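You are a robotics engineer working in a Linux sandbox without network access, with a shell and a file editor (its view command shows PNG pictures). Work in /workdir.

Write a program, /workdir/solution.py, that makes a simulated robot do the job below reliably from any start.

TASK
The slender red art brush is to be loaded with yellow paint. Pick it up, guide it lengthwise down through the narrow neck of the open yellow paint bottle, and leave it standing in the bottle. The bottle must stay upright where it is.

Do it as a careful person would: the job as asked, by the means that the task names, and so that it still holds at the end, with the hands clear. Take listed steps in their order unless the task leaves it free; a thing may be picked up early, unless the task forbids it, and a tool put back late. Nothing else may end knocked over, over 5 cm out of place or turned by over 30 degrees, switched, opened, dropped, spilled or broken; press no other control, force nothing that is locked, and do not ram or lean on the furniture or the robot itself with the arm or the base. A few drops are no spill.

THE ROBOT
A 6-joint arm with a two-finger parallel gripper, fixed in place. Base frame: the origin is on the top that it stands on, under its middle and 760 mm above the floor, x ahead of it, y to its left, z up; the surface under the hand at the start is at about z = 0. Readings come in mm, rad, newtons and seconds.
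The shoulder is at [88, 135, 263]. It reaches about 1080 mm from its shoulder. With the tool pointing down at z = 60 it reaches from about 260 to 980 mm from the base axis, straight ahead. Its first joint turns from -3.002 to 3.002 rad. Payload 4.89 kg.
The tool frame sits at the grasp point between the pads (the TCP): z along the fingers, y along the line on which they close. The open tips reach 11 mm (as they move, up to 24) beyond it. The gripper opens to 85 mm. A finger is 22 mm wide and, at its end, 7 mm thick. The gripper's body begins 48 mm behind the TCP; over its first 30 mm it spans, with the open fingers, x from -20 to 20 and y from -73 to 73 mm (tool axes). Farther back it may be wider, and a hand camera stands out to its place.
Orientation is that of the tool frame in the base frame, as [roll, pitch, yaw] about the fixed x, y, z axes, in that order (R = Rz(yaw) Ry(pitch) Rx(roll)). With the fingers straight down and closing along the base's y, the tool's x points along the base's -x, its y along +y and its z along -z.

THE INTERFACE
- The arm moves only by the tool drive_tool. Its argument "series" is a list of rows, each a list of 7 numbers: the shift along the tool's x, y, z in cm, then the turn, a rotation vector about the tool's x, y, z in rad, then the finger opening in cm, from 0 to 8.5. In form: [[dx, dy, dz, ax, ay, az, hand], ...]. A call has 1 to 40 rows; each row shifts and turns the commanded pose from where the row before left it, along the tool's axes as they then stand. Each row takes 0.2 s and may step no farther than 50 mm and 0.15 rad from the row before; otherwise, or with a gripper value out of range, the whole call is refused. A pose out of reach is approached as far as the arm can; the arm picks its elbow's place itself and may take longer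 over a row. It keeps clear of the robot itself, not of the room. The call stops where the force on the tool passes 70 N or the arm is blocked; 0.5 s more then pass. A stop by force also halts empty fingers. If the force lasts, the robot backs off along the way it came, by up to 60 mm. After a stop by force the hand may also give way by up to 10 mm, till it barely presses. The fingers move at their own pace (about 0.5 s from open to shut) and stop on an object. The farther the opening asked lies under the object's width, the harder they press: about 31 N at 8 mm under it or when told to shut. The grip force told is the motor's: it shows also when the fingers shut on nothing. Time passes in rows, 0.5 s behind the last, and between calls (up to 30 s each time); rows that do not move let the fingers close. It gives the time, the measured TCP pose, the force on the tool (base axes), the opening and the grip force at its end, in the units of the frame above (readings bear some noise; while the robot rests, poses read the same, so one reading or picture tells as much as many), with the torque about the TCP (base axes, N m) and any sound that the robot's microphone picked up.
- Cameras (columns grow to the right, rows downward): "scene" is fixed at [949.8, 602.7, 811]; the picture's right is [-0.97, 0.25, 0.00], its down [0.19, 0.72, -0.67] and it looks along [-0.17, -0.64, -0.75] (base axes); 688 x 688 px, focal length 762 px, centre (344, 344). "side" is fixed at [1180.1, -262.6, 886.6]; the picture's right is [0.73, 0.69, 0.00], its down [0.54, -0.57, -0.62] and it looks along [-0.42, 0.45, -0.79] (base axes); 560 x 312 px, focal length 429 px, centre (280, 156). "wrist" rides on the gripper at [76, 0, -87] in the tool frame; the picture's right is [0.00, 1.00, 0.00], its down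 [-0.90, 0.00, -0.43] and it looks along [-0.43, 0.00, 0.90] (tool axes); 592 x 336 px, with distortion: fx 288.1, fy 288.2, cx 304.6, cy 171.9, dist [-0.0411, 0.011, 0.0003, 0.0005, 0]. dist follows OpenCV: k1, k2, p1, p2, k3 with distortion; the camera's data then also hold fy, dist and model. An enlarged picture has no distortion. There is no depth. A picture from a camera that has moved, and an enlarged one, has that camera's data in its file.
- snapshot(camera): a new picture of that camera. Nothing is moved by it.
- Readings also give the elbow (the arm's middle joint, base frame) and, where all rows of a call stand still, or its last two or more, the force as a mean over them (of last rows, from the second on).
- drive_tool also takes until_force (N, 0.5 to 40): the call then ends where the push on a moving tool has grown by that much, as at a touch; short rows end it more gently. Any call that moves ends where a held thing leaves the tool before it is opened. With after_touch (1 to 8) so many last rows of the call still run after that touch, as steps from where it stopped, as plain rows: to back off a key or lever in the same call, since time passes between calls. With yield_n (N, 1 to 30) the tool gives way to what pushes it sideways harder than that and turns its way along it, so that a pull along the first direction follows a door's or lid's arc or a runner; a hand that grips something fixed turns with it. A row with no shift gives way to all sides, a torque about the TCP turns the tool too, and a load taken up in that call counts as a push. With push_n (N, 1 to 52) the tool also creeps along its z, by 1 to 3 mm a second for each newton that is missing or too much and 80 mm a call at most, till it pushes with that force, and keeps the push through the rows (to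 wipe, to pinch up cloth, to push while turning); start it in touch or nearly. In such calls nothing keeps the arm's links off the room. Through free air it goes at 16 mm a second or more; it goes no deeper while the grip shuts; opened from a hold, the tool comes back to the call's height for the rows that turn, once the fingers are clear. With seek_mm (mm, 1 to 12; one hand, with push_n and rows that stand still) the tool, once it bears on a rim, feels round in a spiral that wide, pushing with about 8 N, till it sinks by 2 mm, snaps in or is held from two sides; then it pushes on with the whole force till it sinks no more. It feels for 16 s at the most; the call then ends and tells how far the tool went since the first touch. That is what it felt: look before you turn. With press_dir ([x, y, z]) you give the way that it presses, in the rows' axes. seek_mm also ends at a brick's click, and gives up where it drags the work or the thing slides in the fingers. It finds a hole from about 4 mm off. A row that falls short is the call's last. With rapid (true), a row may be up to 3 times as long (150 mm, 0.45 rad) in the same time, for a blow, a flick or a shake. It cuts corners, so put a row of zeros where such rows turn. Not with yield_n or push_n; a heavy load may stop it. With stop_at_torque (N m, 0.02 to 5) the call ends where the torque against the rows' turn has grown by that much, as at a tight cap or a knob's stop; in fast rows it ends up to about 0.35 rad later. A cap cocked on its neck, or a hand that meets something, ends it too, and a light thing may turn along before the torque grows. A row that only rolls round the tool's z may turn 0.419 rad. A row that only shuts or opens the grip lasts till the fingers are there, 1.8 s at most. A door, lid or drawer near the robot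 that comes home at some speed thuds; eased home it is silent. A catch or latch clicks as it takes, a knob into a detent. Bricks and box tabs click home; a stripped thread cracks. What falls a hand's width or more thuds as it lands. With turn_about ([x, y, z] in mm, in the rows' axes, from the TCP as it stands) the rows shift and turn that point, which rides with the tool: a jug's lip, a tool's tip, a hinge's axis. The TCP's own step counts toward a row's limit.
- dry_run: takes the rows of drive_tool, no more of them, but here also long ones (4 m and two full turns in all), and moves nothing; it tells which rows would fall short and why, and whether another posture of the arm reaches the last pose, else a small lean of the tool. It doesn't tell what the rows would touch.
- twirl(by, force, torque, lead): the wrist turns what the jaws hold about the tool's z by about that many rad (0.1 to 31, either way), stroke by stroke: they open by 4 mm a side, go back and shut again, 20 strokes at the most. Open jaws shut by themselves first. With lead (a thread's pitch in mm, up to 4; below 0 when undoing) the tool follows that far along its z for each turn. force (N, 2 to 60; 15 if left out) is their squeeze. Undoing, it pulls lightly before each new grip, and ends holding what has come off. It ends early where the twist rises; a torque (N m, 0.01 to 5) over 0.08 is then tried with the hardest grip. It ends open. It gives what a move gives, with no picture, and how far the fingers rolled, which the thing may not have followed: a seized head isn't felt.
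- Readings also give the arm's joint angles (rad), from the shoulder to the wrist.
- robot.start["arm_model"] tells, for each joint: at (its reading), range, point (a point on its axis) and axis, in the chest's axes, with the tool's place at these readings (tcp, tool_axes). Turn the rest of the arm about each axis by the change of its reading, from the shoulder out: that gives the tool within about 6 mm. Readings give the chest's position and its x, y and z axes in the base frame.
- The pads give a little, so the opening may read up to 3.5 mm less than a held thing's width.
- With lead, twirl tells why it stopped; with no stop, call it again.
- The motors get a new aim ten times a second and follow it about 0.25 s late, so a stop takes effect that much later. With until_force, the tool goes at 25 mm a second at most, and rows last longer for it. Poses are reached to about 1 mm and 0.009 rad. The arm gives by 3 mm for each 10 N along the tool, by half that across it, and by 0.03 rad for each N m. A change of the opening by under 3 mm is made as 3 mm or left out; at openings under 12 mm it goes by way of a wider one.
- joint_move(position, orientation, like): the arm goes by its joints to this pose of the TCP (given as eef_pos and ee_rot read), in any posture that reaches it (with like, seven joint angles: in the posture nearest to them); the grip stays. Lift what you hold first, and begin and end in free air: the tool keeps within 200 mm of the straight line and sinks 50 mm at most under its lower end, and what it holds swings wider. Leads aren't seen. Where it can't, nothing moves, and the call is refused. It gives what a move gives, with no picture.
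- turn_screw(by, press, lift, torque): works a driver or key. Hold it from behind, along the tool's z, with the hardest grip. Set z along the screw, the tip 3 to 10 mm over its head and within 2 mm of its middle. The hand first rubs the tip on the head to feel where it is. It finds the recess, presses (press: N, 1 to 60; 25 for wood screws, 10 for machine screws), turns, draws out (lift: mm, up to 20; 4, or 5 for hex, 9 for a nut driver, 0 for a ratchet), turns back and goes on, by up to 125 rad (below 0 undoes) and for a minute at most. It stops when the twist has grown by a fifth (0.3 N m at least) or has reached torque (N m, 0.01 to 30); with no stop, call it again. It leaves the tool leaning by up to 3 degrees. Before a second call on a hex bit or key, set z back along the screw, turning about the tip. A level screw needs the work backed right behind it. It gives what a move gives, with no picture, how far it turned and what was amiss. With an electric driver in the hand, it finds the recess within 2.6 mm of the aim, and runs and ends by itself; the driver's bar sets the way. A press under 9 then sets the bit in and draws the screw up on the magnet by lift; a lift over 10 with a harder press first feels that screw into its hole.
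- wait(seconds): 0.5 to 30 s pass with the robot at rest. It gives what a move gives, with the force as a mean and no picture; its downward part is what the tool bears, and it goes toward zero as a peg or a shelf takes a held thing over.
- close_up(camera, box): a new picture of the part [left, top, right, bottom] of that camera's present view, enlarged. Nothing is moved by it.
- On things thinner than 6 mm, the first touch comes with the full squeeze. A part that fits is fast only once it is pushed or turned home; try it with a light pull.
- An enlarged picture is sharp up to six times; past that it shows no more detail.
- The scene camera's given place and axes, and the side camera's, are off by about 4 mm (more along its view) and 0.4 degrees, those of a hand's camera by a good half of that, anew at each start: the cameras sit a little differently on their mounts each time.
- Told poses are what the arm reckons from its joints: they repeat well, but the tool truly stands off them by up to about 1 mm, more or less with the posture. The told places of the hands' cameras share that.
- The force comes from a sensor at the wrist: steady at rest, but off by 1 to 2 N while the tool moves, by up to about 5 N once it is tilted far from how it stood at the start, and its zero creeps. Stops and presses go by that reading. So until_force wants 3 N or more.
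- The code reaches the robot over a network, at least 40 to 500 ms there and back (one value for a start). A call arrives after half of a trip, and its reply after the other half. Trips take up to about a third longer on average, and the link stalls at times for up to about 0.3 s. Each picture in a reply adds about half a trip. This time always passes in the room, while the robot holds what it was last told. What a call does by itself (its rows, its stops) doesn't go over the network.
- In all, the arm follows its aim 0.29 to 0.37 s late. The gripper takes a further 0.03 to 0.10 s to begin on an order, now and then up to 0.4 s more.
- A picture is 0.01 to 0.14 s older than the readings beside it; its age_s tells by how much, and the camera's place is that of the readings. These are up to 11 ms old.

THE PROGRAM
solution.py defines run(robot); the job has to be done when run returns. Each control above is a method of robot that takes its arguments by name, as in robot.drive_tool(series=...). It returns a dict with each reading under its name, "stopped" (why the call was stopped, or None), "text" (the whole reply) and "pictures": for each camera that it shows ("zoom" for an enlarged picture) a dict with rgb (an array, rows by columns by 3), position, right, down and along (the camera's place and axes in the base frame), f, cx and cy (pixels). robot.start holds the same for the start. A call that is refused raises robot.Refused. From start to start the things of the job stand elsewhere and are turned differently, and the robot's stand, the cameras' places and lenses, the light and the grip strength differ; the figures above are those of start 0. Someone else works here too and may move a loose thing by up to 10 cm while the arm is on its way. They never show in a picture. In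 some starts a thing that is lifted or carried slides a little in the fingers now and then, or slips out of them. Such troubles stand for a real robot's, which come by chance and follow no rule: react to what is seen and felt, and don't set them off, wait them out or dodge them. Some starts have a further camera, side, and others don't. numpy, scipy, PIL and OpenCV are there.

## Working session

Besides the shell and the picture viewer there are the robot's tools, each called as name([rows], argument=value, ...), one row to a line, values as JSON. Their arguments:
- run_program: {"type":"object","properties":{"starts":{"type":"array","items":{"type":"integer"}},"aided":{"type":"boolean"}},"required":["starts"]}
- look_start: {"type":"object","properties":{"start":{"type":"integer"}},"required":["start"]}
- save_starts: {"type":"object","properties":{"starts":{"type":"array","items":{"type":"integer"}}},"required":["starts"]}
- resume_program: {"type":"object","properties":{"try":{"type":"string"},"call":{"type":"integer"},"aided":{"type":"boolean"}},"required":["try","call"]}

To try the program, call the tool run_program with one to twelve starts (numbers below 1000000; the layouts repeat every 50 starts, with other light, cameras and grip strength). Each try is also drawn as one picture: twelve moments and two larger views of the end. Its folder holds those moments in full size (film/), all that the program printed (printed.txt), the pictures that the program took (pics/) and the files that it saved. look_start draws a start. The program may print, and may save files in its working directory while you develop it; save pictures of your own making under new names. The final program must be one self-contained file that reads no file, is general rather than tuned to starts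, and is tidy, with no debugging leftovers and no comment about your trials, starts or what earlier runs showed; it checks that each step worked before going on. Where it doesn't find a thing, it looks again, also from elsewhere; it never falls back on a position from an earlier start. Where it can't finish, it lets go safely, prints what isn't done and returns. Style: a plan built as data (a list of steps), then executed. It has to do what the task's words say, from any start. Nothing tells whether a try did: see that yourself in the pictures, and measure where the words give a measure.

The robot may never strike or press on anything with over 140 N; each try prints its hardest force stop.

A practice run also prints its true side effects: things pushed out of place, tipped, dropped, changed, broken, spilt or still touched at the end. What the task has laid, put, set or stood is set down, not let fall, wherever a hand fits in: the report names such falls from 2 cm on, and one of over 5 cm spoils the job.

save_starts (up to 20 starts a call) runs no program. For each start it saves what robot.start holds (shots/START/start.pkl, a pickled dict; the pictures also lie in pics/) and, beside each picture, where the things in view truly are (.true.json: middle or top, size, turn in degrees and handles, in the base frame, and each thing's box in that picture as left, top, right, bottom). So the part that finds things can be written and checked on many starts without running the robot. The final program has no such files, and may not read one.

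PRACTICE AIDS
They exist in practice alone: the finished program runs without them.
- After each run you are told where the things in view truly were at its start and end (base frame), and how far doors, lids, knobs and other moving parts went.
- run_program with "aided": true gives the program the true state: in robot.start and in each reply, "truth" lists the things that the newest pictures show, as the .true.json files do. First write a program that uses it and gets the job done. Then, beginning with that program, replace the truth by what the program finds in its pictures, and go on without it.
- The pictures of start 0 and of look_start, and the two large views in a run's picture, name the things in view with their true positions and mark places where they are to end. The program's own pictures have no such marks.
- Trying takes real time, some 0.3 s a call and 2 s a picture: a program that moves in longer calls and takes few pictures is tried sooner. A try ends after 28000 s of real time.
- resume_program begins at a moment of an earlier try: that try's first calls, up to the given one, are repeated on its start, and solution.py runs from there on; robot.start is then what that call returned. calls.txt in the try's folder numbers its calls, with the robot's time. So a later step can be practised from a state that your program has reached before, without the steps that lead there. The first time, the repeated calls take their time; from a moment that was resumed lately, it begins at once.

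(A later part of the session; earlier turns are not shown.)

```bash
cd /workdir && cat src/e_plan.py
```

```text
# ---------------------------------------------------------------- choosing poses and ways

Grip = namedtuple("Grip", "station skew flip lean opening")
Side = namedtuple("Side", "azimuth hand cost")
Way = namedtuple("Way", "positions axes cost")
APPROACH = 110.0
HOVER = 24.0
PLUCK_DEPTH = 7.0
PLUCK_APPROACH = 70.0
POOR_SPOT_COST = 10.0
PAPER_MARGIN = 55.0
LIFTING_SKEWS = np.arange(-28, 29, 7) * DEG
DRAGGING_SKEWS = np.array([-63, -56, -49, -42, -35, 35, 42, 49, 56, 63]) * DEG


def brush_points(brush, count=16):
    stations = np.linspace(0, BRUSH_LENGTH, count)[:, None]
    return brush.butt[..., None, :] + stations * brush.along[..., None, :]


def balance_point(brush):
    return brush.butt + BALANCE_STATION * brush.along


def is_raised(brush):
    return max(brush.butt[2], brush.butt[2] + HANDLE_LENGTH * brush.along[2]) > 22


def to_brush(points, brush):
    station = np.clip(dot(points - brush.butt, brush.along), 0, BRUSH_LENGTH)
    return length(points - brush.butt - station[..., None] * brush.along)


def in_base(held, position, axes):
    """A brush given in the tool frame, as it is in the base frame."""
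    return Brush(position + axes @ held.butt, axes @ held.along)


def in_tool(brush, position, axes):
    return Brush((brush.butt - position) @ axes, brush.along @ axes)


def grasp_pose(brush, grip):
    """The pose in which the fingers stand on the table on both sides of the brush."""
    azimuth = azimuth_of(brush.along) + grip.skew + grip.flip
    axes = tool_axes(azimuth, grip.lean)
    corner = -PAD_HALF_WIDTH * np.clip(grip.lean / (30 * DEG), -1, 1)
    ahead = corner * np.cos(grip.lean) + TIP_REACH * np.sin(grip.lean)
    height = TIP_REACH * np.cos(grip.lean) + PAD_HALF_WIDTH * np.abs(np.sin(grip.lean))
    place = (brush.butt + np.asarray(grip.station)[..., None] * brush.along) * [1, 1, 0]
    return place - ahead[..., None] * heading(azimuth) + height[..., None] * UP, axes


def swung(brush, grip, share=1.0):
    """The brush as it lies when the closing fingers have turned it into line with them."""
    station = np.asarray(grip.station)[..., None]
    along = heading(azimuth_of(brush.along) + share * grip.skew)
    return Brush(brush.butt + station * (brush.along - along), along)


def held_by(grip):
    """Where a grip is expected to hold the brush, in the tool frame."""
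    lying = Brush(BRUSH_REST_HEIGHT * UP, EX)
    return in_tool(lying, *grasp_pose(lying, grip._replace(skew=0.0)))


def plucking_pose(brush, grip, roll):
    """The pose in which a grip takes a raised brush, and the side it comes from, rolled about the brush."""
    level = unit(np.cross(UP + 1e-3 * EX, brush.along))
    side = np.cos(roll)[..., None] * np.cross(brush.along, level) + np.sin(roll)[..., None] * level
    frame = np.stack([np.broadcast_to(brush.along, side.shape), np.cross(side, brush.along), side], -1)
    position, axes = grasp_pose(Brush(0 * UP, EX), grip)
    position = position - (BRUSH_REST_HEIGHT + PLUCK_DEPTH) * UP
    return (brush.butt + np.einsum("...ij,...j->...i", frame, position), frame @ axes), side


def pulling_clear(brush):
    """The shift that takes a raised brush off or out of what props it."""
    steep = abs(brush.along[2]) > 0.6
    return 8 * UP + (130 * np.sign(brush.along[2]) * brush.along if steep else 50 * UP)


def hanging_pose(held, azimuth, tip):
    """The pose that hangs the brush upright with its tip at a point, the hand toward azimuth."""
    axes = tool_axes(azimuth, np.arctan2(held.along[2], held.along[0]) - np.pi / 2)
    axes = Rotation.from_rotvec(np.cross(axes @ held.along, -UP)).as_matrix() @ axes
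    return tip - axes @ (held.butt + BRUSH_LENGTH * held.along), axes


def sighting_tip(mouth, azimuth, hand):
    """Where the brush hangs, on the left or right hand, while the hand camera looks at the mouth."""
    return mouth + 85 * heading(azimuth) + 40 * hand * heading(azimuth + np.pi / 2) - 25 * UP


def withdrawal(axes):
    """The shift that takes the open hand off the standing brush."""
    return 40 * UP - 90 * heading(azimuth_of(axes[..., 2]))


def straight(start, goal, count):
    """Poses along a straight line, without the first."""
    share = np.linspace(0, 1, count + 1)[1:, None]
    turn = Rotation.from_matrix(goal[1] @ start[1].T).as_rotvec()
    return start[0] + share * (goal[0] - start[0]), Rotation.from_rotvec(share * turn).as_matrix() @ start[1]


def dislike(distance, scale):
    return np.exp(-np.clip(distance, -3 * scale, 30 * scale) / scale)


class Planner:
    """Chooses poses that are within reach and clear of the table, the things and the arm."""

    def __init__(self, arm):
        self.arm = arm
        self.table = None
        self.mouth = None
        self.raised_brush = None
        self.poor_spots = []

    def to_obstacles(self, points):
        if self.table is None:
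            return points[..., 2] - RIM_HEIGHT - 20
        return np.minimum(self.table.to_things(points), to_bottle(points, self.mouth) - 6)

    def judge(self, position, axes, opening, held=None):
        """The room left in the reach and the smallest gap to anything, for each pose."""
        angles, room = self.arm.joints(position, axes)
        centres, radii, hand = self.arm.balls(angles, opening)
        gaps = [self.to_obstacles(centres) - radii,
                (centres[..., 2] - radii - 6)[..., FINGER_BALLS:],
                length(centres - [0, 0, 100])[..., :hand] - radii[:hand] - 230]
        near_links = length(centres[..., :hand - 5, None, :] - centres[..., None, -13:, :])
        gaps.append((near_links - radii[:hand - 5, None] - radii[-13:]).min(-1) - 10)
        if held is not None:
            gaps.append(self.to_obstacles(brush_points(in_base(held, position, axes))) - 5)
        elif self.raised_brush is not None:
            gaps.append(to_brush(centres, self.raised_brush) - radii)
        return room, np.concatenate(gaps, -1).min(-1)

    def worst(self, poses, opening, held=None):
        return np.min([self.judge(*pose, opening, held) for pose in poses], 0)

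    def grip_cost(self, brush, grips):
        """How awkward it is to come down on the brush with each grip; inf where it cannot be done."""
        position, axes = grasp_pose(brush, grips)
        room, gap = self.worst([(position + h * UP, axes) for h in (0, 30, 70, APPROACH)],
                               np.max(grips.opening))
        at_rest = np.minimum(self.to_obstacles(brush_points(brush)), 8)
        for share in (0.3, 0.65, 1.0):
            swing = self.to_obstacles(brush_points(swung(brush, grips, share)))
            gap = np.where((swing < at_rest - 1).any(-1), -1, gap)
        pinch = brush.butt + np.asarray(grips.station)[..., None] * brush.along
        cost = 2 * dislike(room, 15) + 2 * dislike(gap, 10) + (grips.skew / (20 * DEG)) ** 2
        for spot, weight in self.poor_spots:
            cost += weight * POOR_SPOT_COST * (length(pinch - spot) < 15)
        return np.where((room > 3) & (gap > 0), cost, np.inf)

    def dipping_grip(self, brush, eyes):
        """A grip at the end of the handle with which the brush can be dipped, or None."""
        skew, lean = combinations(np.array([0, -7, 7, -14, 14]) * DEG, np.array([40, 45, 35, 30]) * DEG)
        cost = self.grip_cost(brush, Grip(DIP_STATION, skew, 0.0, lean, 24.0))
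        cost += ((lean - 40 * DEG) / (15 * DEG)) ** 2
        for i in np.argsort(cost)[:np.sum(cost < POOR_SPOT_COST)]:
            grip = Grip(DIP_STATION, skew[i], 0.0, lean[i], 24.0)
            if self.dipping_sides(held_by(grip), eyes):
                return grip
        return None

    def shifting_grips(self, brush, skews):
        """Grips for moving the brush to another place on the table, the best first."""
        station, skew, flip, lean = combinations(np.arange(27.0, 196.0, 14.0), skews, [0, np.pi],
                                                 np.arange(-24, 57, 8) * DEG)
        opening = np.round(20 + 24 * np.abs(np.tan(skew)))
        handle_in_view = np.where(flip == 0, HANDLE_LENGTH - station, station) > 40
        cost = np.full(len(station), np.inf)
        for width in np.unique(opening):
            at = (opening == width) & handle_in_view
            cost[at] = self.grip_cost(brush, Grip(station[at], skew[at], flip[at], lean[at], width))
        cost += ((station - BALANCE_STATION) / 60) ** 2 + (lean / (45 * DEG)) ** 2 + (lean < -20 * DEG)
        return [Grip(station[i], skew[i], flip[i], lean[i], opening[i])
                for i in np.argsort(cost)[:min(np.isfinite(cost).sum(), 6)]]

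    def plucking_grip(self, brush):
        """A grip and a roll with which a raised brush can be taken and drawn clear, or None."""
        station, lean, roll = combinations(np.arange(13.0, 160.0, 9.0), np.array([0, 20, 40, 52]) * DEG,
                                           np.arange(-180, 180, 10) * DEG)
        (position, axes), side = plucking_pose(brush, Grip(station, 0.0, 0.0, lean, 0.0), roll)
        shifts = (0 * side, 25 * side, PLUCK_APPROACH * side, pulling_clear(brush))
        best, best_cost = None, np.inf
        for opening in (44.0, 26.0):
            room, gap = self.worst([(position + shift, axes) for shift in shifts], opening)
            tips = position + TIP_REACH * axes[..., 2]
            lowest = tips[:, 2] - np.abs(axes[:, 2, :2]) @ [PAD_HALF_WIDTH, opening / 2 + 7]
            cost = 2 * dislike(room, 15) + 4 * dislike(gap, 8) + np.abs(station - 40) / 100
            cost += np.abs(lean - 40 * DEG) + np.abs(axes[:, 2, 1])
            cost[(room < 5) | (gap < 0) | (lowest < 1)] = np.inf
            i = np.argmin(cost)
            if cost[i] < best_cost:
                best, best_cost = (Grip(station[i], 0.0, 0.0, lean[i], opening), roll[i]), cost[i]
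        return best

    def lift(self, pose, opening, held):
        """A short shift upward: straight, or away from what is near."""
        aside = np.r_[[0 * UP], 25 * heading(np.arange(0, 360, 45) * DEG)]
        axes = np.broadcast_to(pose[1], (len(aside), 3, 3))
        room, gap = self.worst([(pose[0] + share * aside + h * UP, axes)
                                for share, h in ((0.5, 22), (1, 45), (1, 90))], opening, held)
        return aside[np.argmin(dislike(room, 3) + dislike(gap, 8) + length(aside) / 200)] + 45 * UP

    def pull(self, brush, grip):
        """A clear shift along the table that drags a wedged brush toward the robot, or None."""
        position, axes = grasp_pose(brush, grip)
        turn, far = combinations(np.arange(-60, 61, 20) * DEG, [35.0, 70.0])
        pulls = far[:, None] * heading(azimuth_of(-position) + turn)
        axes = np.broadcast_to(axes, (len(pulls), 3, 3))
        room, gap = self.worst([(position + share * pulls, axes) for share in (0.3, 0.65, 1.0)], grip.opening)
        for share, swing in product((0.3, 0.65, 1.0), (0.0, 0.4, 0.8)):
            points = brush_points(swung(brush, grip, swing)) + share * pulls[:, None]
            gap = np.minimum(gap, self.to_obstacles(points).min(-1) - 5)
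        cost = 3 * dislike(gap, 12) + length(position + pulls) / 50
        cost += 4 * dislike(self.table.to_edge(balance_point(brush) + pulls), 25)
        cost[(room < 3) | (gap < 0)] = np.inf
        return pulls[np.argmin(cost)] if np.isfinite(cost).any() else None

    def resting_place(self, grip, pose):
        """A free place near a pose where a grip can lay the brush and a dipping grip can take it, or None."""
        x, y, azimuth = combinations(np.arange(400.0, 1000.0, 25.0), np.arange(-400.0, 401.0, 25.0),
                                     np.arange(-180, 180, 15) * DEG)
        along = heading(azimuth)
        middle = np.stack([x, y, np.full(len(x), BRUSH_REST_HEIGHT)], -1)
        points = brush_points(Brush(middle - BRUSH_LENGTH / 2 * along, along), 10)
        space = np.minimum(self.to_obstacles(points), self.table.to_edge(points) - 25).min(-1)
        fit = space > 12
        places = Brush(points[fit, 0], along[fit])
        if not fit.any():
            return None
        laying = grip._replace(skew=0.0, opening=24.0)
        position, axes = grasp_pose(places, laying)
        cost = 3 * dislike(space[fit], 25) + length(position - pose[0]) / 300
        cost += 0.15 * np.abs(self.arm.joints(position, axes)[0] - self.arm.joints(*pose)[0]).sum(-1)
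        cost += 4 * dislike(self.table.to_paper(points[fit]).min(-1) - PAPER_MARGIN, 20).clip(0, 2)
        for taking in (laying, Grip(DIP_STATION, 0.0, 0.0, 40 * DEG, 24.0)):
            position, axes = grasp_pose(places, taking)
            room, gap = self.worst([(position + h * UP, axes) for h in (0, APPROACH)], 24.0)
            cost += np.where((room > 10) & (gap > 5), 2 * dislike(room, 30) + 2 * dislike(gap, 20), np.inf)
        best = np.argmin(cost)
        return Brush(places.butt[best], places.along[best]) if np.isfinite(cost[best]) else None

    def hidden(self, pose, opening, eye, points):
        """Whether the robot in each pose comes between an eye and any of some points."""
        centres, radii, _ = self.arm.balls(self.arm.joints(*pose)[0], opening)
        sight = (np.asarray(points) - eye)[..., None, :, :]
        centres = (centres - eye)[..., :, None, :]
        share = np.clip(dot(centres, sight) / dot(sight, sight), 0, 1)
        return (length(centres - share[..., None] * sight) < radii[:, None] + 4).any((-1, -2))

    def dipping_sides(self, held, eyes, angles=None):
        """Sides from which the brush can be dipped under a fixed camera's eye, the best first."""
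        azimuth, hand = combinations(np.arange(-180, 180, 5) * DEG, [-1, 1])
        bottom = self.mouth * [1, 1, 0] + (BOTTLE_FLOOR + 6) * UP
        hover = hanging_pose(held, azimuth, self.mouth + HOVER * UP)
        beside = sighting_tip(self.mouth, azimuth, hand[:, None])
        sighting = hanging_pose(held, azimuth, beside)
        deep = hanging_pose(held, azimuth, bottom + 25 * UP)
        room, gap = np.minimum(self.worst([hover, deep, (deep[0] + withdrawal(deep[1]), deep[1])], 6.0),
                               self.judge(*sighting, 6.0, held))
        room = np.minimum(room, self.arm.joints(*hanging_pose(held, azimuth, bottom))[1])
        watched = self.mouth + np.array([0, HOVER + 60, HOVER + 120])[:, None] * UP
        view = np.zeros(len(azimuth))
        for eye, worth in eyes:
            crossing = np.abs(np.sin(azimuth - azimuth_of(eye - self.mouth)))
            clear = ~self.hidden(hover, 6.0, eye, watched) & ~self.hidden(sighting, 6.0, eye, watched[:1])
            view = np.maximum(view, worth * crossing * clear)
        cost = 4 * (1 - view) ** 2 + 2 * dislike(room, 15) + dislike(gap, 15)
        cost += 1.5 * dislike(self.table.to_edge(beside), 70)
        if angles is not None:
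            cost += 0.1 * np.abs(self.arm.joints(*hover)[0] - angles).sum(-1)
        cost[(room < 4) | (gap < 0)] = np.inf
        sides = []
        for i in np.argsort(cost)[:np.isfinite(cost).sum()]:
            if all(s.hand != hand[i] or angle_between(s.azimuth, azimuth[i]) > 12 * DEG for s in sides):
                sides.append(Side(azimuth[i], hand[i], cost[i]))
        return sides

    def sighting_pose(self, held, side):
        return hanging_pose(held, side.azimuth, sighting_tip(self.mouth, side.azimuth, side.hand))

    def handiest_side(self, sides, start, held):
        """The best of the first few sides once the way there is counted in."""
        def cost(side):
            way = self.way(start, self.sighting_pose(held, side), 6.0, held)
            return np.inf if way is None else side.cost + way.cost / 10000

        return min(sides[:10], key=cost)

    def looking_pose(self, target, wanted, across, mount, angles, avoid):
        """The first of two poses that look at target from about wanted mm, unlike the views in avoid.

        They look from above, or square to the direction across if that is given.
        """
        azimuth, lean, distance = combinations(np.arange(-180, 180, 15) * DEG,
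                                               np.arange(-45, 31, 15) * DEG, np.arange(330.0, 540.0, 50.0))
        axes = tool_axes(azimuth, lean)
        sight, jaws = axes @ [-np.sin(13 * DEG), 0, np.cos(13 * DEG)], axes[..., 1]
        eye = target - (distance - target[2] / 2)[:, None] * sight - STEREO_STEP / 2 * jaws
        position = eye - axes @ mount
        room, gap = self.worst([(position, axes), (position + STEREO_STEP * jaws, axes)], 85.0)
        if across is None:
            cost = 4 * (1 + sight[:, 2])
        else:
            cost = 4 * (sight @ across) ** 2 + 3 * (jaws @ across) ** 2
        cost += np.abs(distance - wanted) / 250 + dislike(room, 15) + dislike(gap, 15)
        cost += 0.1 * np.abs(self.arm.joints(position, axes)[0] - angles).sum(-1)
        for view in avoid:
            cost += 3 * dislike(length(eye - view.eye) + 200 * length(np.cross(jaws, view.axes[0])), 100)
        cost[(room < 8) | (gap < 5) | (position[:, 2] < RIM_HEIGHT + 70)] = np.inf
        best = np.argmin(cost)
        return (position[best], axes[best]) if np.isfinite(cost[best]) else None

    def way(self, start, goal, opening, held):
        """A way from start to goal: up, across by the joints and down; None if nothing is clear.

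        A held brush is kept low and well over the table.
        """
        ends = self.worst([start, goal], opening, held)
        ways = []
        for height, pull in product((70, 100, 135, 170, 215, 270, 340, 410), (0, 40, 110)):
            corners = []
            for position, axes in (start, goal):
                raised = position + max(height - position[2], 0) * UP
                if self.arm.joints(raised, axes)[1] < 15:
                    raised = raised - pull * unit(position * [1, 1, 0])
                corners.append((raised, axes))
            first, last = (self.arm.joints(*corner)[0] for corner in corners)
            across = self.arm.skeleton(np.linspace(first, last, 41)[1:])[:2]
            legs = [straight(start, corners[0], 12), across, straight(corners[1], goal, 12)]
            position, axes = (np.concatenate(part) for part in zip(*legs))
            room, gap = self.judge(position, axes, opening, held)
            shifts = length(np.diff(position, axis=0, prepend=[start[0]]))
            swings = 230 * length(np.diff(axes, axis=0, prepend=[start[1]]).swapaxes(1, 2)).max(-1)
            steps = np.maximum(shifts, swings) + 1
            cost = steps @ (1 + 30 * dislike(gap, 15) + 400 * dislike(gap, 6))
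            if held is not None:
                points = brush_points(in_base(held, position, axes), 3)
                if points[12:-12, :, 2].min() < 25:
                    continue
                middle = points[:, 1]
                near_edge = dislike(self.table.to_edge(middle), 20 + middle[:, 2] / 2)
                cost += steps @ (middle[:, 2] / 50 + 12 * near_edge)
            if room.min() > min(ends[0], 3) - 1 and gap.min() > min(ends[1], 0) - 2:
                ways.append(Way(position, axes, cost))
        return min(ways, key=lambda way: way.cost, default=None)
```

```bash
cd /workdir && sed -n 1,330p src/g_job.py
```

```text
# ---------------------------------------------------------------- the robot

class Hand:
    """Moves the tool and takes pictures."""

    def __init__(self, robot):
        self.robot = robot
        self.reading = robot.start
        self.opening = min(robot.start["grip_width"], 85.0)
        self.first_views = {name: View(name, p) for name, p in robot.start["pictures"].items()}
        self.fixed = [name for name in ("scene", "side") if name in self.first_views]
        self.mount = (self.first_views["wrist"].eye - self.pose[0]) @ self.pose[1]

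    @property
    def pose(self):
        return (np.array(self.reading["eef_pos"], float),
                Rotation.from_euler("xyz", self.reading["ee_rot"]).as_matrix())

    @property
    def width(self):
        return self.reading["grip_width"]

    def follow(self, positions, axes, step=35.0, **options):
        """Go through poses in rows of at most step mm; tells why it stopped, or None."""
        positions, axes = np.r_[[self.pose[0]], positions], Rotation.from_matrix(np.r_[[self.pose[1]], axes])
        turns = (axes[:-1].inv() * axes[1:]).as_rotvec()
        effort = np.maximum(length(np.diff(positions, axis=0)) / step, length(turns) / 0.12)
        marks = np.r_[0, np.cumsum(effort + 1e-6)]
        shares = np.interp(np.linspace(0, marks[-1], int(marks[-1]) + 2)[1:], marks, range(len(marks)))
        index = np.minimum(shares.astype(int), len(turns) - 1)
        part = (shares - index)[:, None]
        targets = positions[index] + part * (positions[index + 1] - positions[index])
        facings = (axes[index] * Rotation.from_rotvec(part * turns[index])).as_matrix()
        for first in range(0, len(targets), 40):
            (here, facing), rows = self.pose, []
            for target, new_facing in zip(targets[first:first + 40], facings[first:first + 40]):
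                shift = (target - here) @ facing
                turn = Rotation.from_matrix(facing.T @ new_facing).as_rotvec()
                rows.append(np.r_[shift / 10, turn, self.opening / 10].tolist())
                here, facing = target, new_facing
            self.reading = self.robot.drive_tool(series=rows, **options)
            if self.reading["stopped"]:
                return self.reading["stopped"]
        return None

    def line(self, pose, step=25.0, **options):
        return self.follow([pose[0]], [pose[1]], step, **options)

    def shift(self, offset, step=25.0, **options):
        return self.line((self.pose[0] + offset, self.pose[1]), step, **options)

    def set_opening(self, opening):
        self.opening = float(opening)
        self.reading = self.robot.drive_tool(series=[[0, 0, 0, 0, 0, 0, self.opening / 10]] * 2)

    def snapshot(self, camera):
        return View(camera, self.robot.snapshot(camera=camera)["pictures"][camera])

    def uncovered(self, view):
        return beside_fingers(view, self.pose, self.width)

    def close_up(self, whole, points, margin):
        """An enlarged new picture of what whole shows within margin mm of points, or None."""
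        pixels, inside = whole.project(points)
        if not np.any(inside):
            return None
        pad = margin * whole.focal[0] / length(np.mean(points, 0) - whole.eye)
        box = np.clip([pixels.min(0) - pad, pixels.max(0) + pad], 0, whole.size)
        reply = self.robot.close_up(camera=whole.camera, box=[int(c) for c in box.ravel()])
        return View(whole.camera, reply["pictures"]["zoom"])


# ---------------------------------------------------------------- the job

WORK_MIDDLE = np.array([700.0, 0.0, 0.0])
SEARCH_PLACES = [(800, 0), (500, 50), (1050, 50), (750, 300), (750, -300), (450, 350), (450, -300)]
HELD, LYING, PROPPED, FALLEN_IN, STANDING = "held", "lying", "propped", "fallen in", "standing"


class Job:
    """What is known of the brush and the bottle, and the steps of the plan."""

    def __init__(self, robot):
        self.hand = Hand(robot)
        self.arm = Arm(robot.start)
        self.planner = Planner(self.arm)
        self.table = Table()
        self.last_looks = []
        self.mouth = None
        self.mouth_by_camera = {}
        self.mouth_sights = []
        self.brush = None
        self.grip = None
        self.held = None
        self.pinch_point = None
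        self.side = None
        self.tried_sides = []
        self.dipping = False
        self.seated = False

    @property
    def state(self):
        """How the brush is, as far as is known."""
        if self.held is not None:
            return HELD
        if self.brush is None or not is_raised(self.brush):
            return LYING
        at_shoulder = self.brush.butt + 100 * self.brush.along
        if self.brush.along[2] > -0.9 or length((at_shoulder - self.mouth)[:2]) > 20:
            return PROPPED
        return STANDING if self.seated else FALLEN_IN

    # ------------------------------------------------ helpers

    def angles(self):
        return self.arm.joints(*self.hand.pose)[0]

    def eyes(self):
        """Places of the fixed cameras that have the mouth in their picture, with their worth."""
        views = [self.hand.first_views[name] for name in self.hand.fixed]
        return [(view.eye, 1.0 if view.camera == "scene" else 0.8) for view in views
                if view.project(self.mouth + np.outer([0, HOVER + 110], UP))[1].all()]

    def set_mouth(self, mouth):
        self.mouth = self.planner.mouth = mouth

    def set_brush(self, brush):
        self.brush, self.held = brush, None
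        self.planner.raised_brush = brush if is_raised(brush) else None

    def note_hold(self, held):
        self.held, self.tried_sides, self.seated = held, [], False
        self.pinch_point = held.butt + self.grip.station * held.along

    def note_parting(self):
        """Expect the brush right under the place where it was held."""
        brush = in_base(self.held, *self.hand.pose)
        fall = min(brush.butt[2], self.tip()[2]) - BRUSH_REST_HEIGHT
        self.set_brush(Brush(brush.butt - fall * UP, brush.along))

    def check_hold(self):
        if self.held is not None and self.hand.width < 1.8:
            self.note_parting()
            raise StepFailed("the brush has slipped out of the fingers")

    def check_move(self, stopped):
        self.check_hold()
        if stopped:
            raise StepFailed(f"a move was cut short ({stopped})")

    def rise(self):
        lift = self.planner.lift(self.hand.pose, self.hand.width, self.held)
        self.check_move(self.hand.shift(lift, 12.0))

    def travel(self, pose):
        """Go to a pose by a clear way; a hand that is hemmed in first rises out from among the things."""
        for _ in range(4):
            way = self.planner.way(self.hand.pose, pose, self.hand.width, self.held)
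            if way is not None:
                step = 40.0 if self.held is None else 28.0
                return self.check_move(self.hand.follow(way.positions, way.axes, step))
            if self.hand.pose[0][2] < 350:
                self.rise()
        raise StepFailed("there is no clear way for the arm")

    def look_at(self, target, distance, across=None):
        """Two hand camera pictures of a place from a new viewpoint; those from above add to the map."""
        pose = self.planner.looking_pose(target, distance, across, self.hand.mount, self.angles(),
                                         self.last_looks)
        if pose is None:
            return None
        self.hand.opening = 85.0
        self.travel(pose)
        first = self.hand.snapshot("wrist")
        self.check_move(self.hand.shift(STEREO_STEP * pose[1][:, 1]))
        second = self.hand.snapshot("wrist")
        if across is None:
            self.table.add(Relief(first, second, self.hand.uncovered(second)))
            if self.mouth is not None:
                self.table.settle(self.mouth)
                self.planner.table = self.table
        self.last_looks = self.last_looks[-3:] + [second]
        return first, second

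    def sight_brush(self, guess):
        """Look at where the brush is expected; tells whether it was seen well, lying or raised."""
        for _ in range(3):
            if is_raised(guess):
                target = guess.butt + (50 if guess.along[2] < -0.6 else 100) * guess.along
                views = self.look_at(target, 330.0, guess.along)
            else:
                target = guess.butt + BRUSH_LENGTH / 2 * guess.along
                views = self.look_at(target, 330.0)
            if views is None:
                return False
            seen = triangulate_brush(*views, target)
            if seen is None or not is_raised(seen):
                trace = find_lying_brush(views[1], target, 240.0)
                if trace is None or not is_whole(trace):
                    return False
                self.set_brush(trace.brush)
                return True
            self.set_brush(seen)
            if is_raised(guess) and length(seen.butt - guess.butt) < 45:
                return True
            guess = seen
        return False

    def search_views(self):
        """New pictures of the table: by the fixed cameras, then by the hand from place to place."""
        for camera in self.hand.fixed:
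            yield self.hand.snapshot(camera)
        for x, y in SEARCH_PLACES:
            views = self.look_at(np.array([x, y, 0.0]), 480.0)
            if views is not None:
                yield views[1]
                yield self.hand.snapshot(self.hand.fixed[0])

    def mouth_in(self, whole, guess, half):
        zoom = self.hand.close_up(whole, [guess], half + 18)
        return None if zoom is None else fit_mouth(zoom, guess, half)

    def bottle_in(self, view, middle, half):
        guess, match = spot_bottle(view, middle, half)
        return self.mouth_in(view, guess, 30.0) if match > 0.45 else None

    def watch_bottle(self):
        """Look at the mouth with each fixed camera that has it in sight; fails if it has moved."""
        sights = []
        for camera in self.hand.fixed:
            whole, before = self.hand.first_views[camera], self.mouth_by_camera.get(camera)
            if self.planner.hidden(self.hand.pose, self.hand.width, whole.eye, [self.mouth]):
                continue
            seen = self.mouth_in(whole, self.mouth if before is None else before, 22.0)
            if seen is None:
                seen = self.bottle_in(self.hand.snapshot(camera), self.mouth, 160.0)
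            if seen is None:
                continue
            moved = length(seen - self.mouth) > 25 if before is None else length(seen - before) > 3
            if moved:
                self.set_mouth(seen if before is None else self.mouth + seen - before)
                self.mouth_by_camera, self.mouth_sights = {camera: seen}, []
                raise StepFailed("the bottle has been moved")
            self.mouth_by_camera[camera] = seen
            sights.append(Sight(camera, whole.eye, seen, None))
        return sights

    def bad_spot(self, weight, problem):
        """A failure that makes later grips at the same spot less welcome."""
        self.planner.poor_spots.append((self.brush.butt + self.grip.station * self.brush.along, weight))
        return StepFailed(problem)

    def recheck_brush(self):
        """Correct the brush's place by a hand camera picture; fails if it lies elsewhere."""
        view, old = self.hand.snapshot("wrist"), self.brush
        trace = retrace_lying_brush(view, old)
        if trace is None:
            raise self.bad_spot(0.6, "the brush no longer lies where it was seen")
        butt, along = trace.brush
        slide = lengthwise_slide(view, self.hand.uncovered(view), trace, old, self.grip.flip > 0)
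        new = Brush(butt + (dot(old.butt - butt, along) + slide) * along, along)
        shift = new.butt - old.butt + self.grip.station * (new.along - old.along)
        if length(shift) > 12 or dot(new.along, old.along) < np.cos(6 * DEG):
            raise self.bad_spot(0.6, "the brush has been moved")
        self.brush = new

    def touch_table(self, pose):
        """Come down gently from just above a pose in which the fingers stand on the table."""
        touched = self.hand.line((pose[0] - 3 * UP, pose[1]), 1.0, until_force=3.0)
        if touched and self.hand.pose[0][2] > pose[0][2] + 3.5:
            return False
        on_paper = self.table.to_paper(pose[0][None])[0] < PAPER_MARGIN
        clearance = 1.6 if on_paper else 0.4
        self.hand.shift((clearance if touched else pose[0][2] - self.hand.pose[0][2]) * UP)
        return True

    def over_grasp(self, height):
        position, axes = grasp_pose(self.brush, self.grip)
        return position + height * UP, axes

    def straddle(self, grip):
        """Come down on the brush, looking again on the way; tells whether the fingers reach the table."""
        self.grip, self.hand.opening = grip, grip.opening
        self.travel(self.over_grasp(APPROACH))
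        self.watch_bottle()
        self.recheck_brush()
        self.check_move(self.hand.line(self.over_grasp(45), 15.0))
        self.recheck_brush()
        if self.hand.line(self.over_grasp(4), 5.0, until_force=5.0):
            return False
        self.recheck_brush()
        return self.touch_table(self.over_grasp(0))

    def shut(self):
        """Shut the fingers; tells whether they have the handle between them."""
        self.hand.set_opening(0)
        return 2.0 < self.hand.width < np.interp(self.grip.station, *HANDLE_WIDTHS) + 3

    def missed(self):
        self.hand.set_opening(self.grip.opening)
        return self.bad_spot(1.0, "the fingers did not get the brush between them")

    def take(self, grip):
        """Pinch the lying brush and lift it."""
        if not (self.straddle(grip) and self.shut()):
            raise self.missed()
        self.note_hold(held_by(grip))
        self.rise()

    def drag(self, grip, pull):
        """Wedge a brush that lies too far out to be lifted between the fingertips, and pull it nearer."""
        if not self.straddle(grip):
            raise self.missed()
        self.hand.shift(1.5 * UP)
        self.hand.set_opening(24)
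        free = self.hand.reading["ft_force"][2]
        while self.hand.opening > 10 and self.hand.reading["ft_force"][2] < free + 1.2:
            self.hand.set_opening(self.hand.opening - 3)
        self.hand.shift(pull, 4.0, until_force=10.0)
        self.hand.set_opening(30)
        self.hand.shift(70 * UP, 15.0)

    def pluck(self):
        """Take hold of a raised brush from the side."""
        choice = self.planner.plucking_grip(self.brush)
        if choice is None:
            raise StepFailed("the raised brush cannot be reached")
        self.grip, roll = choice
        (position, axes), side = plucking_pose(self.brush, self.grip, roll)
```

```bash
cd /workdir && sed -n 331,600p src/g_job.py
```

```text
        before = position + PLUCK_APPROACH * side, axes
        self.hand.opening = self.grip.opening
        self.travel(before)
        if self.hand.line((position, axes), 5.0, until_force=4.0) or not self.shut():
            self.hand.set_opening(self.grip.opening)
            self.hand.line(before, 10.0)
            raise StepFailed("the fingers did not get the raised brush between them")
        self.note_hold(in_tool(self.brush, position, axes))

    def lay_down(self):
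        """Lay the held brush on a free part of the table and lift the hand off it."""
        place = self.planner.resting_place(self.grip, self.hand.pose)
        if place is None:
            raise StepFailed("there is no free place for the brush")
        position, axes = grasp_pose(place, self.grip._replace(skew=0.0))
        self.travel((position + 45 * UP, axes))
        self.check_move(self.hand.line((position + 5 * UP, axes), 12.0))
        self.touch_table((position, axes))
        self.set_brush(place)
        self.hand.set_opening(24)
        self.hand.shift(70 * UP, 15.0)

    def move_brush(self):
        """Carry the lying brush to a better place or, where it cannot be lifted, drag it nearer."""
        for grip in self.planner.shifting_grips(self.brush, LIFTING_SKEWS):
            if self.planner.resting_place(grip, grasp_pose(self.brush, grip)):
                self.take(grip)
                return self.lay_down()
        for grip in self.planner.shifting_grips(self.brush, DRAGGING_SKEWS):
            pull = self.planner.pull(self.brush, grip)
            if pull is not None:
                return self.drag(grip, pull)
        raise StepFailed("the brush cannot be reached where it lies")

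    def measure_aim(self):
        """Fit the held brush and the mouth to new pictures; tells whether a fixed camera saw both."""
        pose = self.hand.pose
        expected = in_base(self.held, *pose)
        fixed_sights = self.watch_bottle()
        views = [self.hand.close_up(self.hand.first_views[sight.camera], brush_points(expected, 3), 35)
                 for sight in fixed_sights]
        lines, ferrules = [], []
        for view in filter(None, views + [self.hand.snapshot("wrist")]):
            trace = find_upheld_brush(view, expected)
            if trace is not None:
                butt, along = trace.brush
                lines += [Sight(view.camera, view.eye, butt + s * along, pose) for s in trace.seen]
                if trace.ferrule is not None:
                    ferrules.append(Sight(view.camera, view.eye, trace.ferrule, pose))
        if not any(sight.camera == "wrist" for sight in lines):
            raise StepFailed("the hand camera does not see the brush between the fingers")
        held, mouth, misfit = fit_aim(self.held, self.pinch_point, self.mouth_sights + fixed_sights,
                                      lines, ferrules)
        if misfit > 4.5:
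            raise StepFailed("the cameras disagree about the brush and the mouth")
        self.held = held
        self.set_mouth(mouth)
        return len(lines) > 2

    def tip(self):
        brush = in_base(self.held, *self.hand.pose)
        return brush.butt + BRUSH_LENGTH * brush.along

    def over_mouth(self, height):
        """The pose that hangs the brush on the bottle's axis with its tip at a height."""
        return hanging_pose(self.held, self.side.azimuth, self.mouth * [1, 1, 0] + height * UP)

    def off_axis(self):
        """How far the brush's line passes from the middle of the mouth."""
        brush = in_base(self.held, *self.hand.pose)
        return length(np.cross(self.mouth - brush.butt, brush.along))

    def back_off(self):
        """After a failure: draw a held brush out of the bottle, or take the empty hand back."""
        height = self.hand.pose[0][2]
        if self.held is not None:
            if self.dipping:
                self.hand.shift((RIM_HEIGHT + HOVER - self.tip()[2]) * UP, 10.0)
        elif self.dipping:
            self.hand.set_opening(44)
            self.hand.shift(withdrawal(self.hand.pose[1]), 15.0)
        elif height < APPROACH:
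            self.hand.shift((APPROACH - height + 20) * UP, 15.0)
        self.dipping = False

    def put_down(self):
        """Free the hand: lay the brush down, if need be just where it is."""
        try:
            self.lay_down()
        except StepFailed:
            if self.held is not None:
                lowest = min(self.tip()[2], self.hand.pose[0][2] - FINGER_DROP)
                self.hand.shift((5 - lowest) * UP, 5.0, until_force=4.0)
                self.note_parting()
                self.hand.set_opening(44)
                self.hand.shift(100 * UP)

    # ------------------------------------------------ steps

    def find_bottle(self):
        for view in self.search_views():
            mouth = self.bottle_in(view, WORK_MIDDLE, 620.0)
            if mouth is not None:
                self.set_mouth(mouth)
                self.mouth_by_camera = {} if view.camera == "wrist" else {view.camera: mouth}
                return
        raise StepFailed("no camera sees the open yellow bottle")

    def find_brush(self):
        def guesses():
            if self.brush is not None:
                yield self.brush
            for view in self.search_views():
                trace = find_lying_brush(view, WORK_MIDDLE, 620.0)
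                if trace is not None:
                    yield trace.brush

        if not any(self.sight_brush(guess) for guess in guesses()):
            raise StepFailed("no camera sees the red brush")

    def survey(self):
        views = self.look_at(self.mouth, 400.0)
        mouth = views and self.bottle_in(views[1], self.mouth, 160.0)
        if mouth is None:
            raise StepFailed("the hand camera does not see the bottle's mouth")
        if length(mouth - self.mouth) > 25:
            self.mouth_by_camera = {}
        self.set_mouth(mouth)
        self.look_at(self.brush.butt * [1, 1, 0], 530.0)
        if self.state == LYING and self.planner.dipping_grip(self.brush, self.eyes()) is None:
            self.look_at((2 * balance_point(self.brush) + WORK_MIDDLE) / 3, 530.0)

    def lay_flat(self):
        self.pluck()
        self.check_move(self.hand.shift(pulling_clear(self.brush), 8.0, until_force=6.0))
        self.lay_down()
        self.find_brush()

    def arrange_brush(self):
        for _ in range(3):
            if self.state != LYING or self.planner.dipping_grip(self.brush, self.eyes()):
                return
            self.move_brush()
            self.find_brush()

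    def pick_up(self):
        grip = self.planner.dipping_grip(self.brush, self.eyes())
        if grip is None:
            raise StepFailed("the end of the handle cannot be reached")
        self.take(grip)

    def bring_to_bottle(self):
        sides = self.planner.dipping_sides(self.held, self.eyes(), self.angles())
        if not sides or len(self.tried_sides) > 3:
            self.lay_down()
            raise StepFailed("the brush has to be taken afresh")
        fresh = [side for side in sides
                 if all(angle_between(side.azimuth, tried.azimuth) > 18 * DEG for tried in self.tried_sides)]
        self.side = self.planner.handiest_side(fresh or sides, self.hand.pose, self.held)
        self.tried_sides.append(self.side)
        self.travel(self.planner.sighting_pose(self.held, self.side))
        view = self.hand.snapshot("wrist")
        seen = self.mouth_in(view, self.mouth, 25.0)
        if seen is None:
            self.watch_bottle()
            raise StepFailed("the hand camera does not see the bottle's mouth")
        self.mouth_sights = [Sight("wrist", view.eye, seen, self.hand.pose)]
        self.measure_aim()

    def aim(self):
        position, axes = self.over_mouth(RIM_HEIGHT + HOVER)
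        raised = np.r_[self.hand.pose[0][:2], position[2] + 5]
        self.check_move(self.hand.follow([raised, position], [axes, axes], 20.0))
        for height in (HOVER - 4, HOVER - 8, HOVER - 10):
            if not self.measure_aim():
                raise StepFailed("no fixed camera sees the brush over the mouth")
            if self.off_axis() < 3.0:
                return
            self.check_move(self.hand.line(self.over_mouth(RIM_HEIGHT + height), 10.0))
        raise StepFailed("the brush does not settle over the mouth")

    def lower(self):
        self.dipping = True
        for height in (RIM_HEIGHT + 6, RIM_HEIGHT - 35, 70.0, BOTTLE_FLOOR + 22):
            self.check_move(self.hand.line(self.over_mouth(height), 5.0, until_force=4.0))
            if height == RIM_HEIGHT - 35:
                self.measure_aim()
            if self.off_axis() > 8:
                raise StepFailed("the brush is not in the middle of the neck")

    def retake(self):
        self.pluck()
        self.dipping = True
        self.check_move(self.hand.shift(30 * UP, 6.0))

    def touch_bottom(self):
        spare = self.hand.pose[0][2] - FINGER_DROP - RIM_HEIGHT
        touched = self.hand.shift(-min(spare, self.tip()[2] + 6) * UP, 1.5, until_force=3.0)
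        self.check_hold()
        if self.tip()[2] > BOTTLE_FLOOR + (24 if touched else 12):
            raise StepFailed("the bristles do not reach the bottom")

    def release(self):
        self.note_parting()
        self.hand.set_opening(44)
        self.seated, self.dipping = True, False
        self.check_move(self.hand.shift(withdrawal(self.hand.pose[1]), 15.0))

    def confirm(self):
        if not self.sight_brush(self.brush) or self.state != STANDING:
            raise StepFailed("the brush is not seen standing in the bottle")


# ---------------------------------------------------------------- the plan

# A step runs when the brush is in the state named (None: in any) and has so many tries.  After a
# failure the plan goes on at the step if_failed; a brush that has left the fingers is looked for first.
Step = namedtuple("Step", "name action when tries if_failed")

PLAN = [
    Step("find the bottle", Job.find_bottle, None, 3, "find the bottle"),
    Step("find the brush", Job.find_brush, None, 5, "find the brush"),
    Step("survey the table", Job.survey, None, 5, "find the bottle"),
    Step("lay the brush flat", Job.lay_flat, PROPPED, 8, "find the brush"),
    Step("lay the brush ready", Job.arrange_brush, LYING, 12, "find the brush"),
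    Step("pick up the brush", Job.pick_up, LYING, 12, "find the brush"),
    Step("bring it to the bottle", Job.bring_to_bottle, HELD, 12, "bring it to the bottle"),
    Step("aim at the mouth", Job.aim, HELD, 12, "bring it to the bottle"),
    Step("lower it through the neck", Job.lower, HELD, 8, "bring it to the bottle"),
    Step("take hold of it again", Job.retake, FALLEN_IN, 5, "find the brush"),
    Step("set it on the bottom", Job.touch_bottom, HELD, 5, "bring it to the bottle"),
    Step("let go", Job.release, HELD, 5, "check that it stands"),
    Step("check that it stands", Job.confirm, None, 8, "find the bottle"),
]
STEPS = {step.name: step for step in PLAN}


def carry_out(job, first):
    """Run the plan from the step first on; gives the step that failed, or None."""
    for step in PLAN[PLAN.index(first):]:
        try:
            if step.when in (None, job.state):
                step.action(job)
        except (StepFailed, job.hand.robot.Refused) as problem:
            print(f"{step.name}: {problem}")
            return step
    return None


def run(robot):
    job, first, failures = Job(robot), PLAN[0], Counter()
    while failed := carry_out(job, first):
        job.back_off()
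        failures[failed] += 1
        giving_up = failures[failed] == failed.tries
        first = STEPS[failed.if_failed]
        if job.state == HELD and (giving_up or first.when != HELD):
            job.put_down()
        if giving_up:
            print(f"Not done: the brush has not been seen standing in the bottle; gave up at: {failed.name}")
            return
        if job.state != HELD and first.when == HELD:
            first = STEPS["find the brush"]
    print("The brush stands in the yellow paint bottle.")
```

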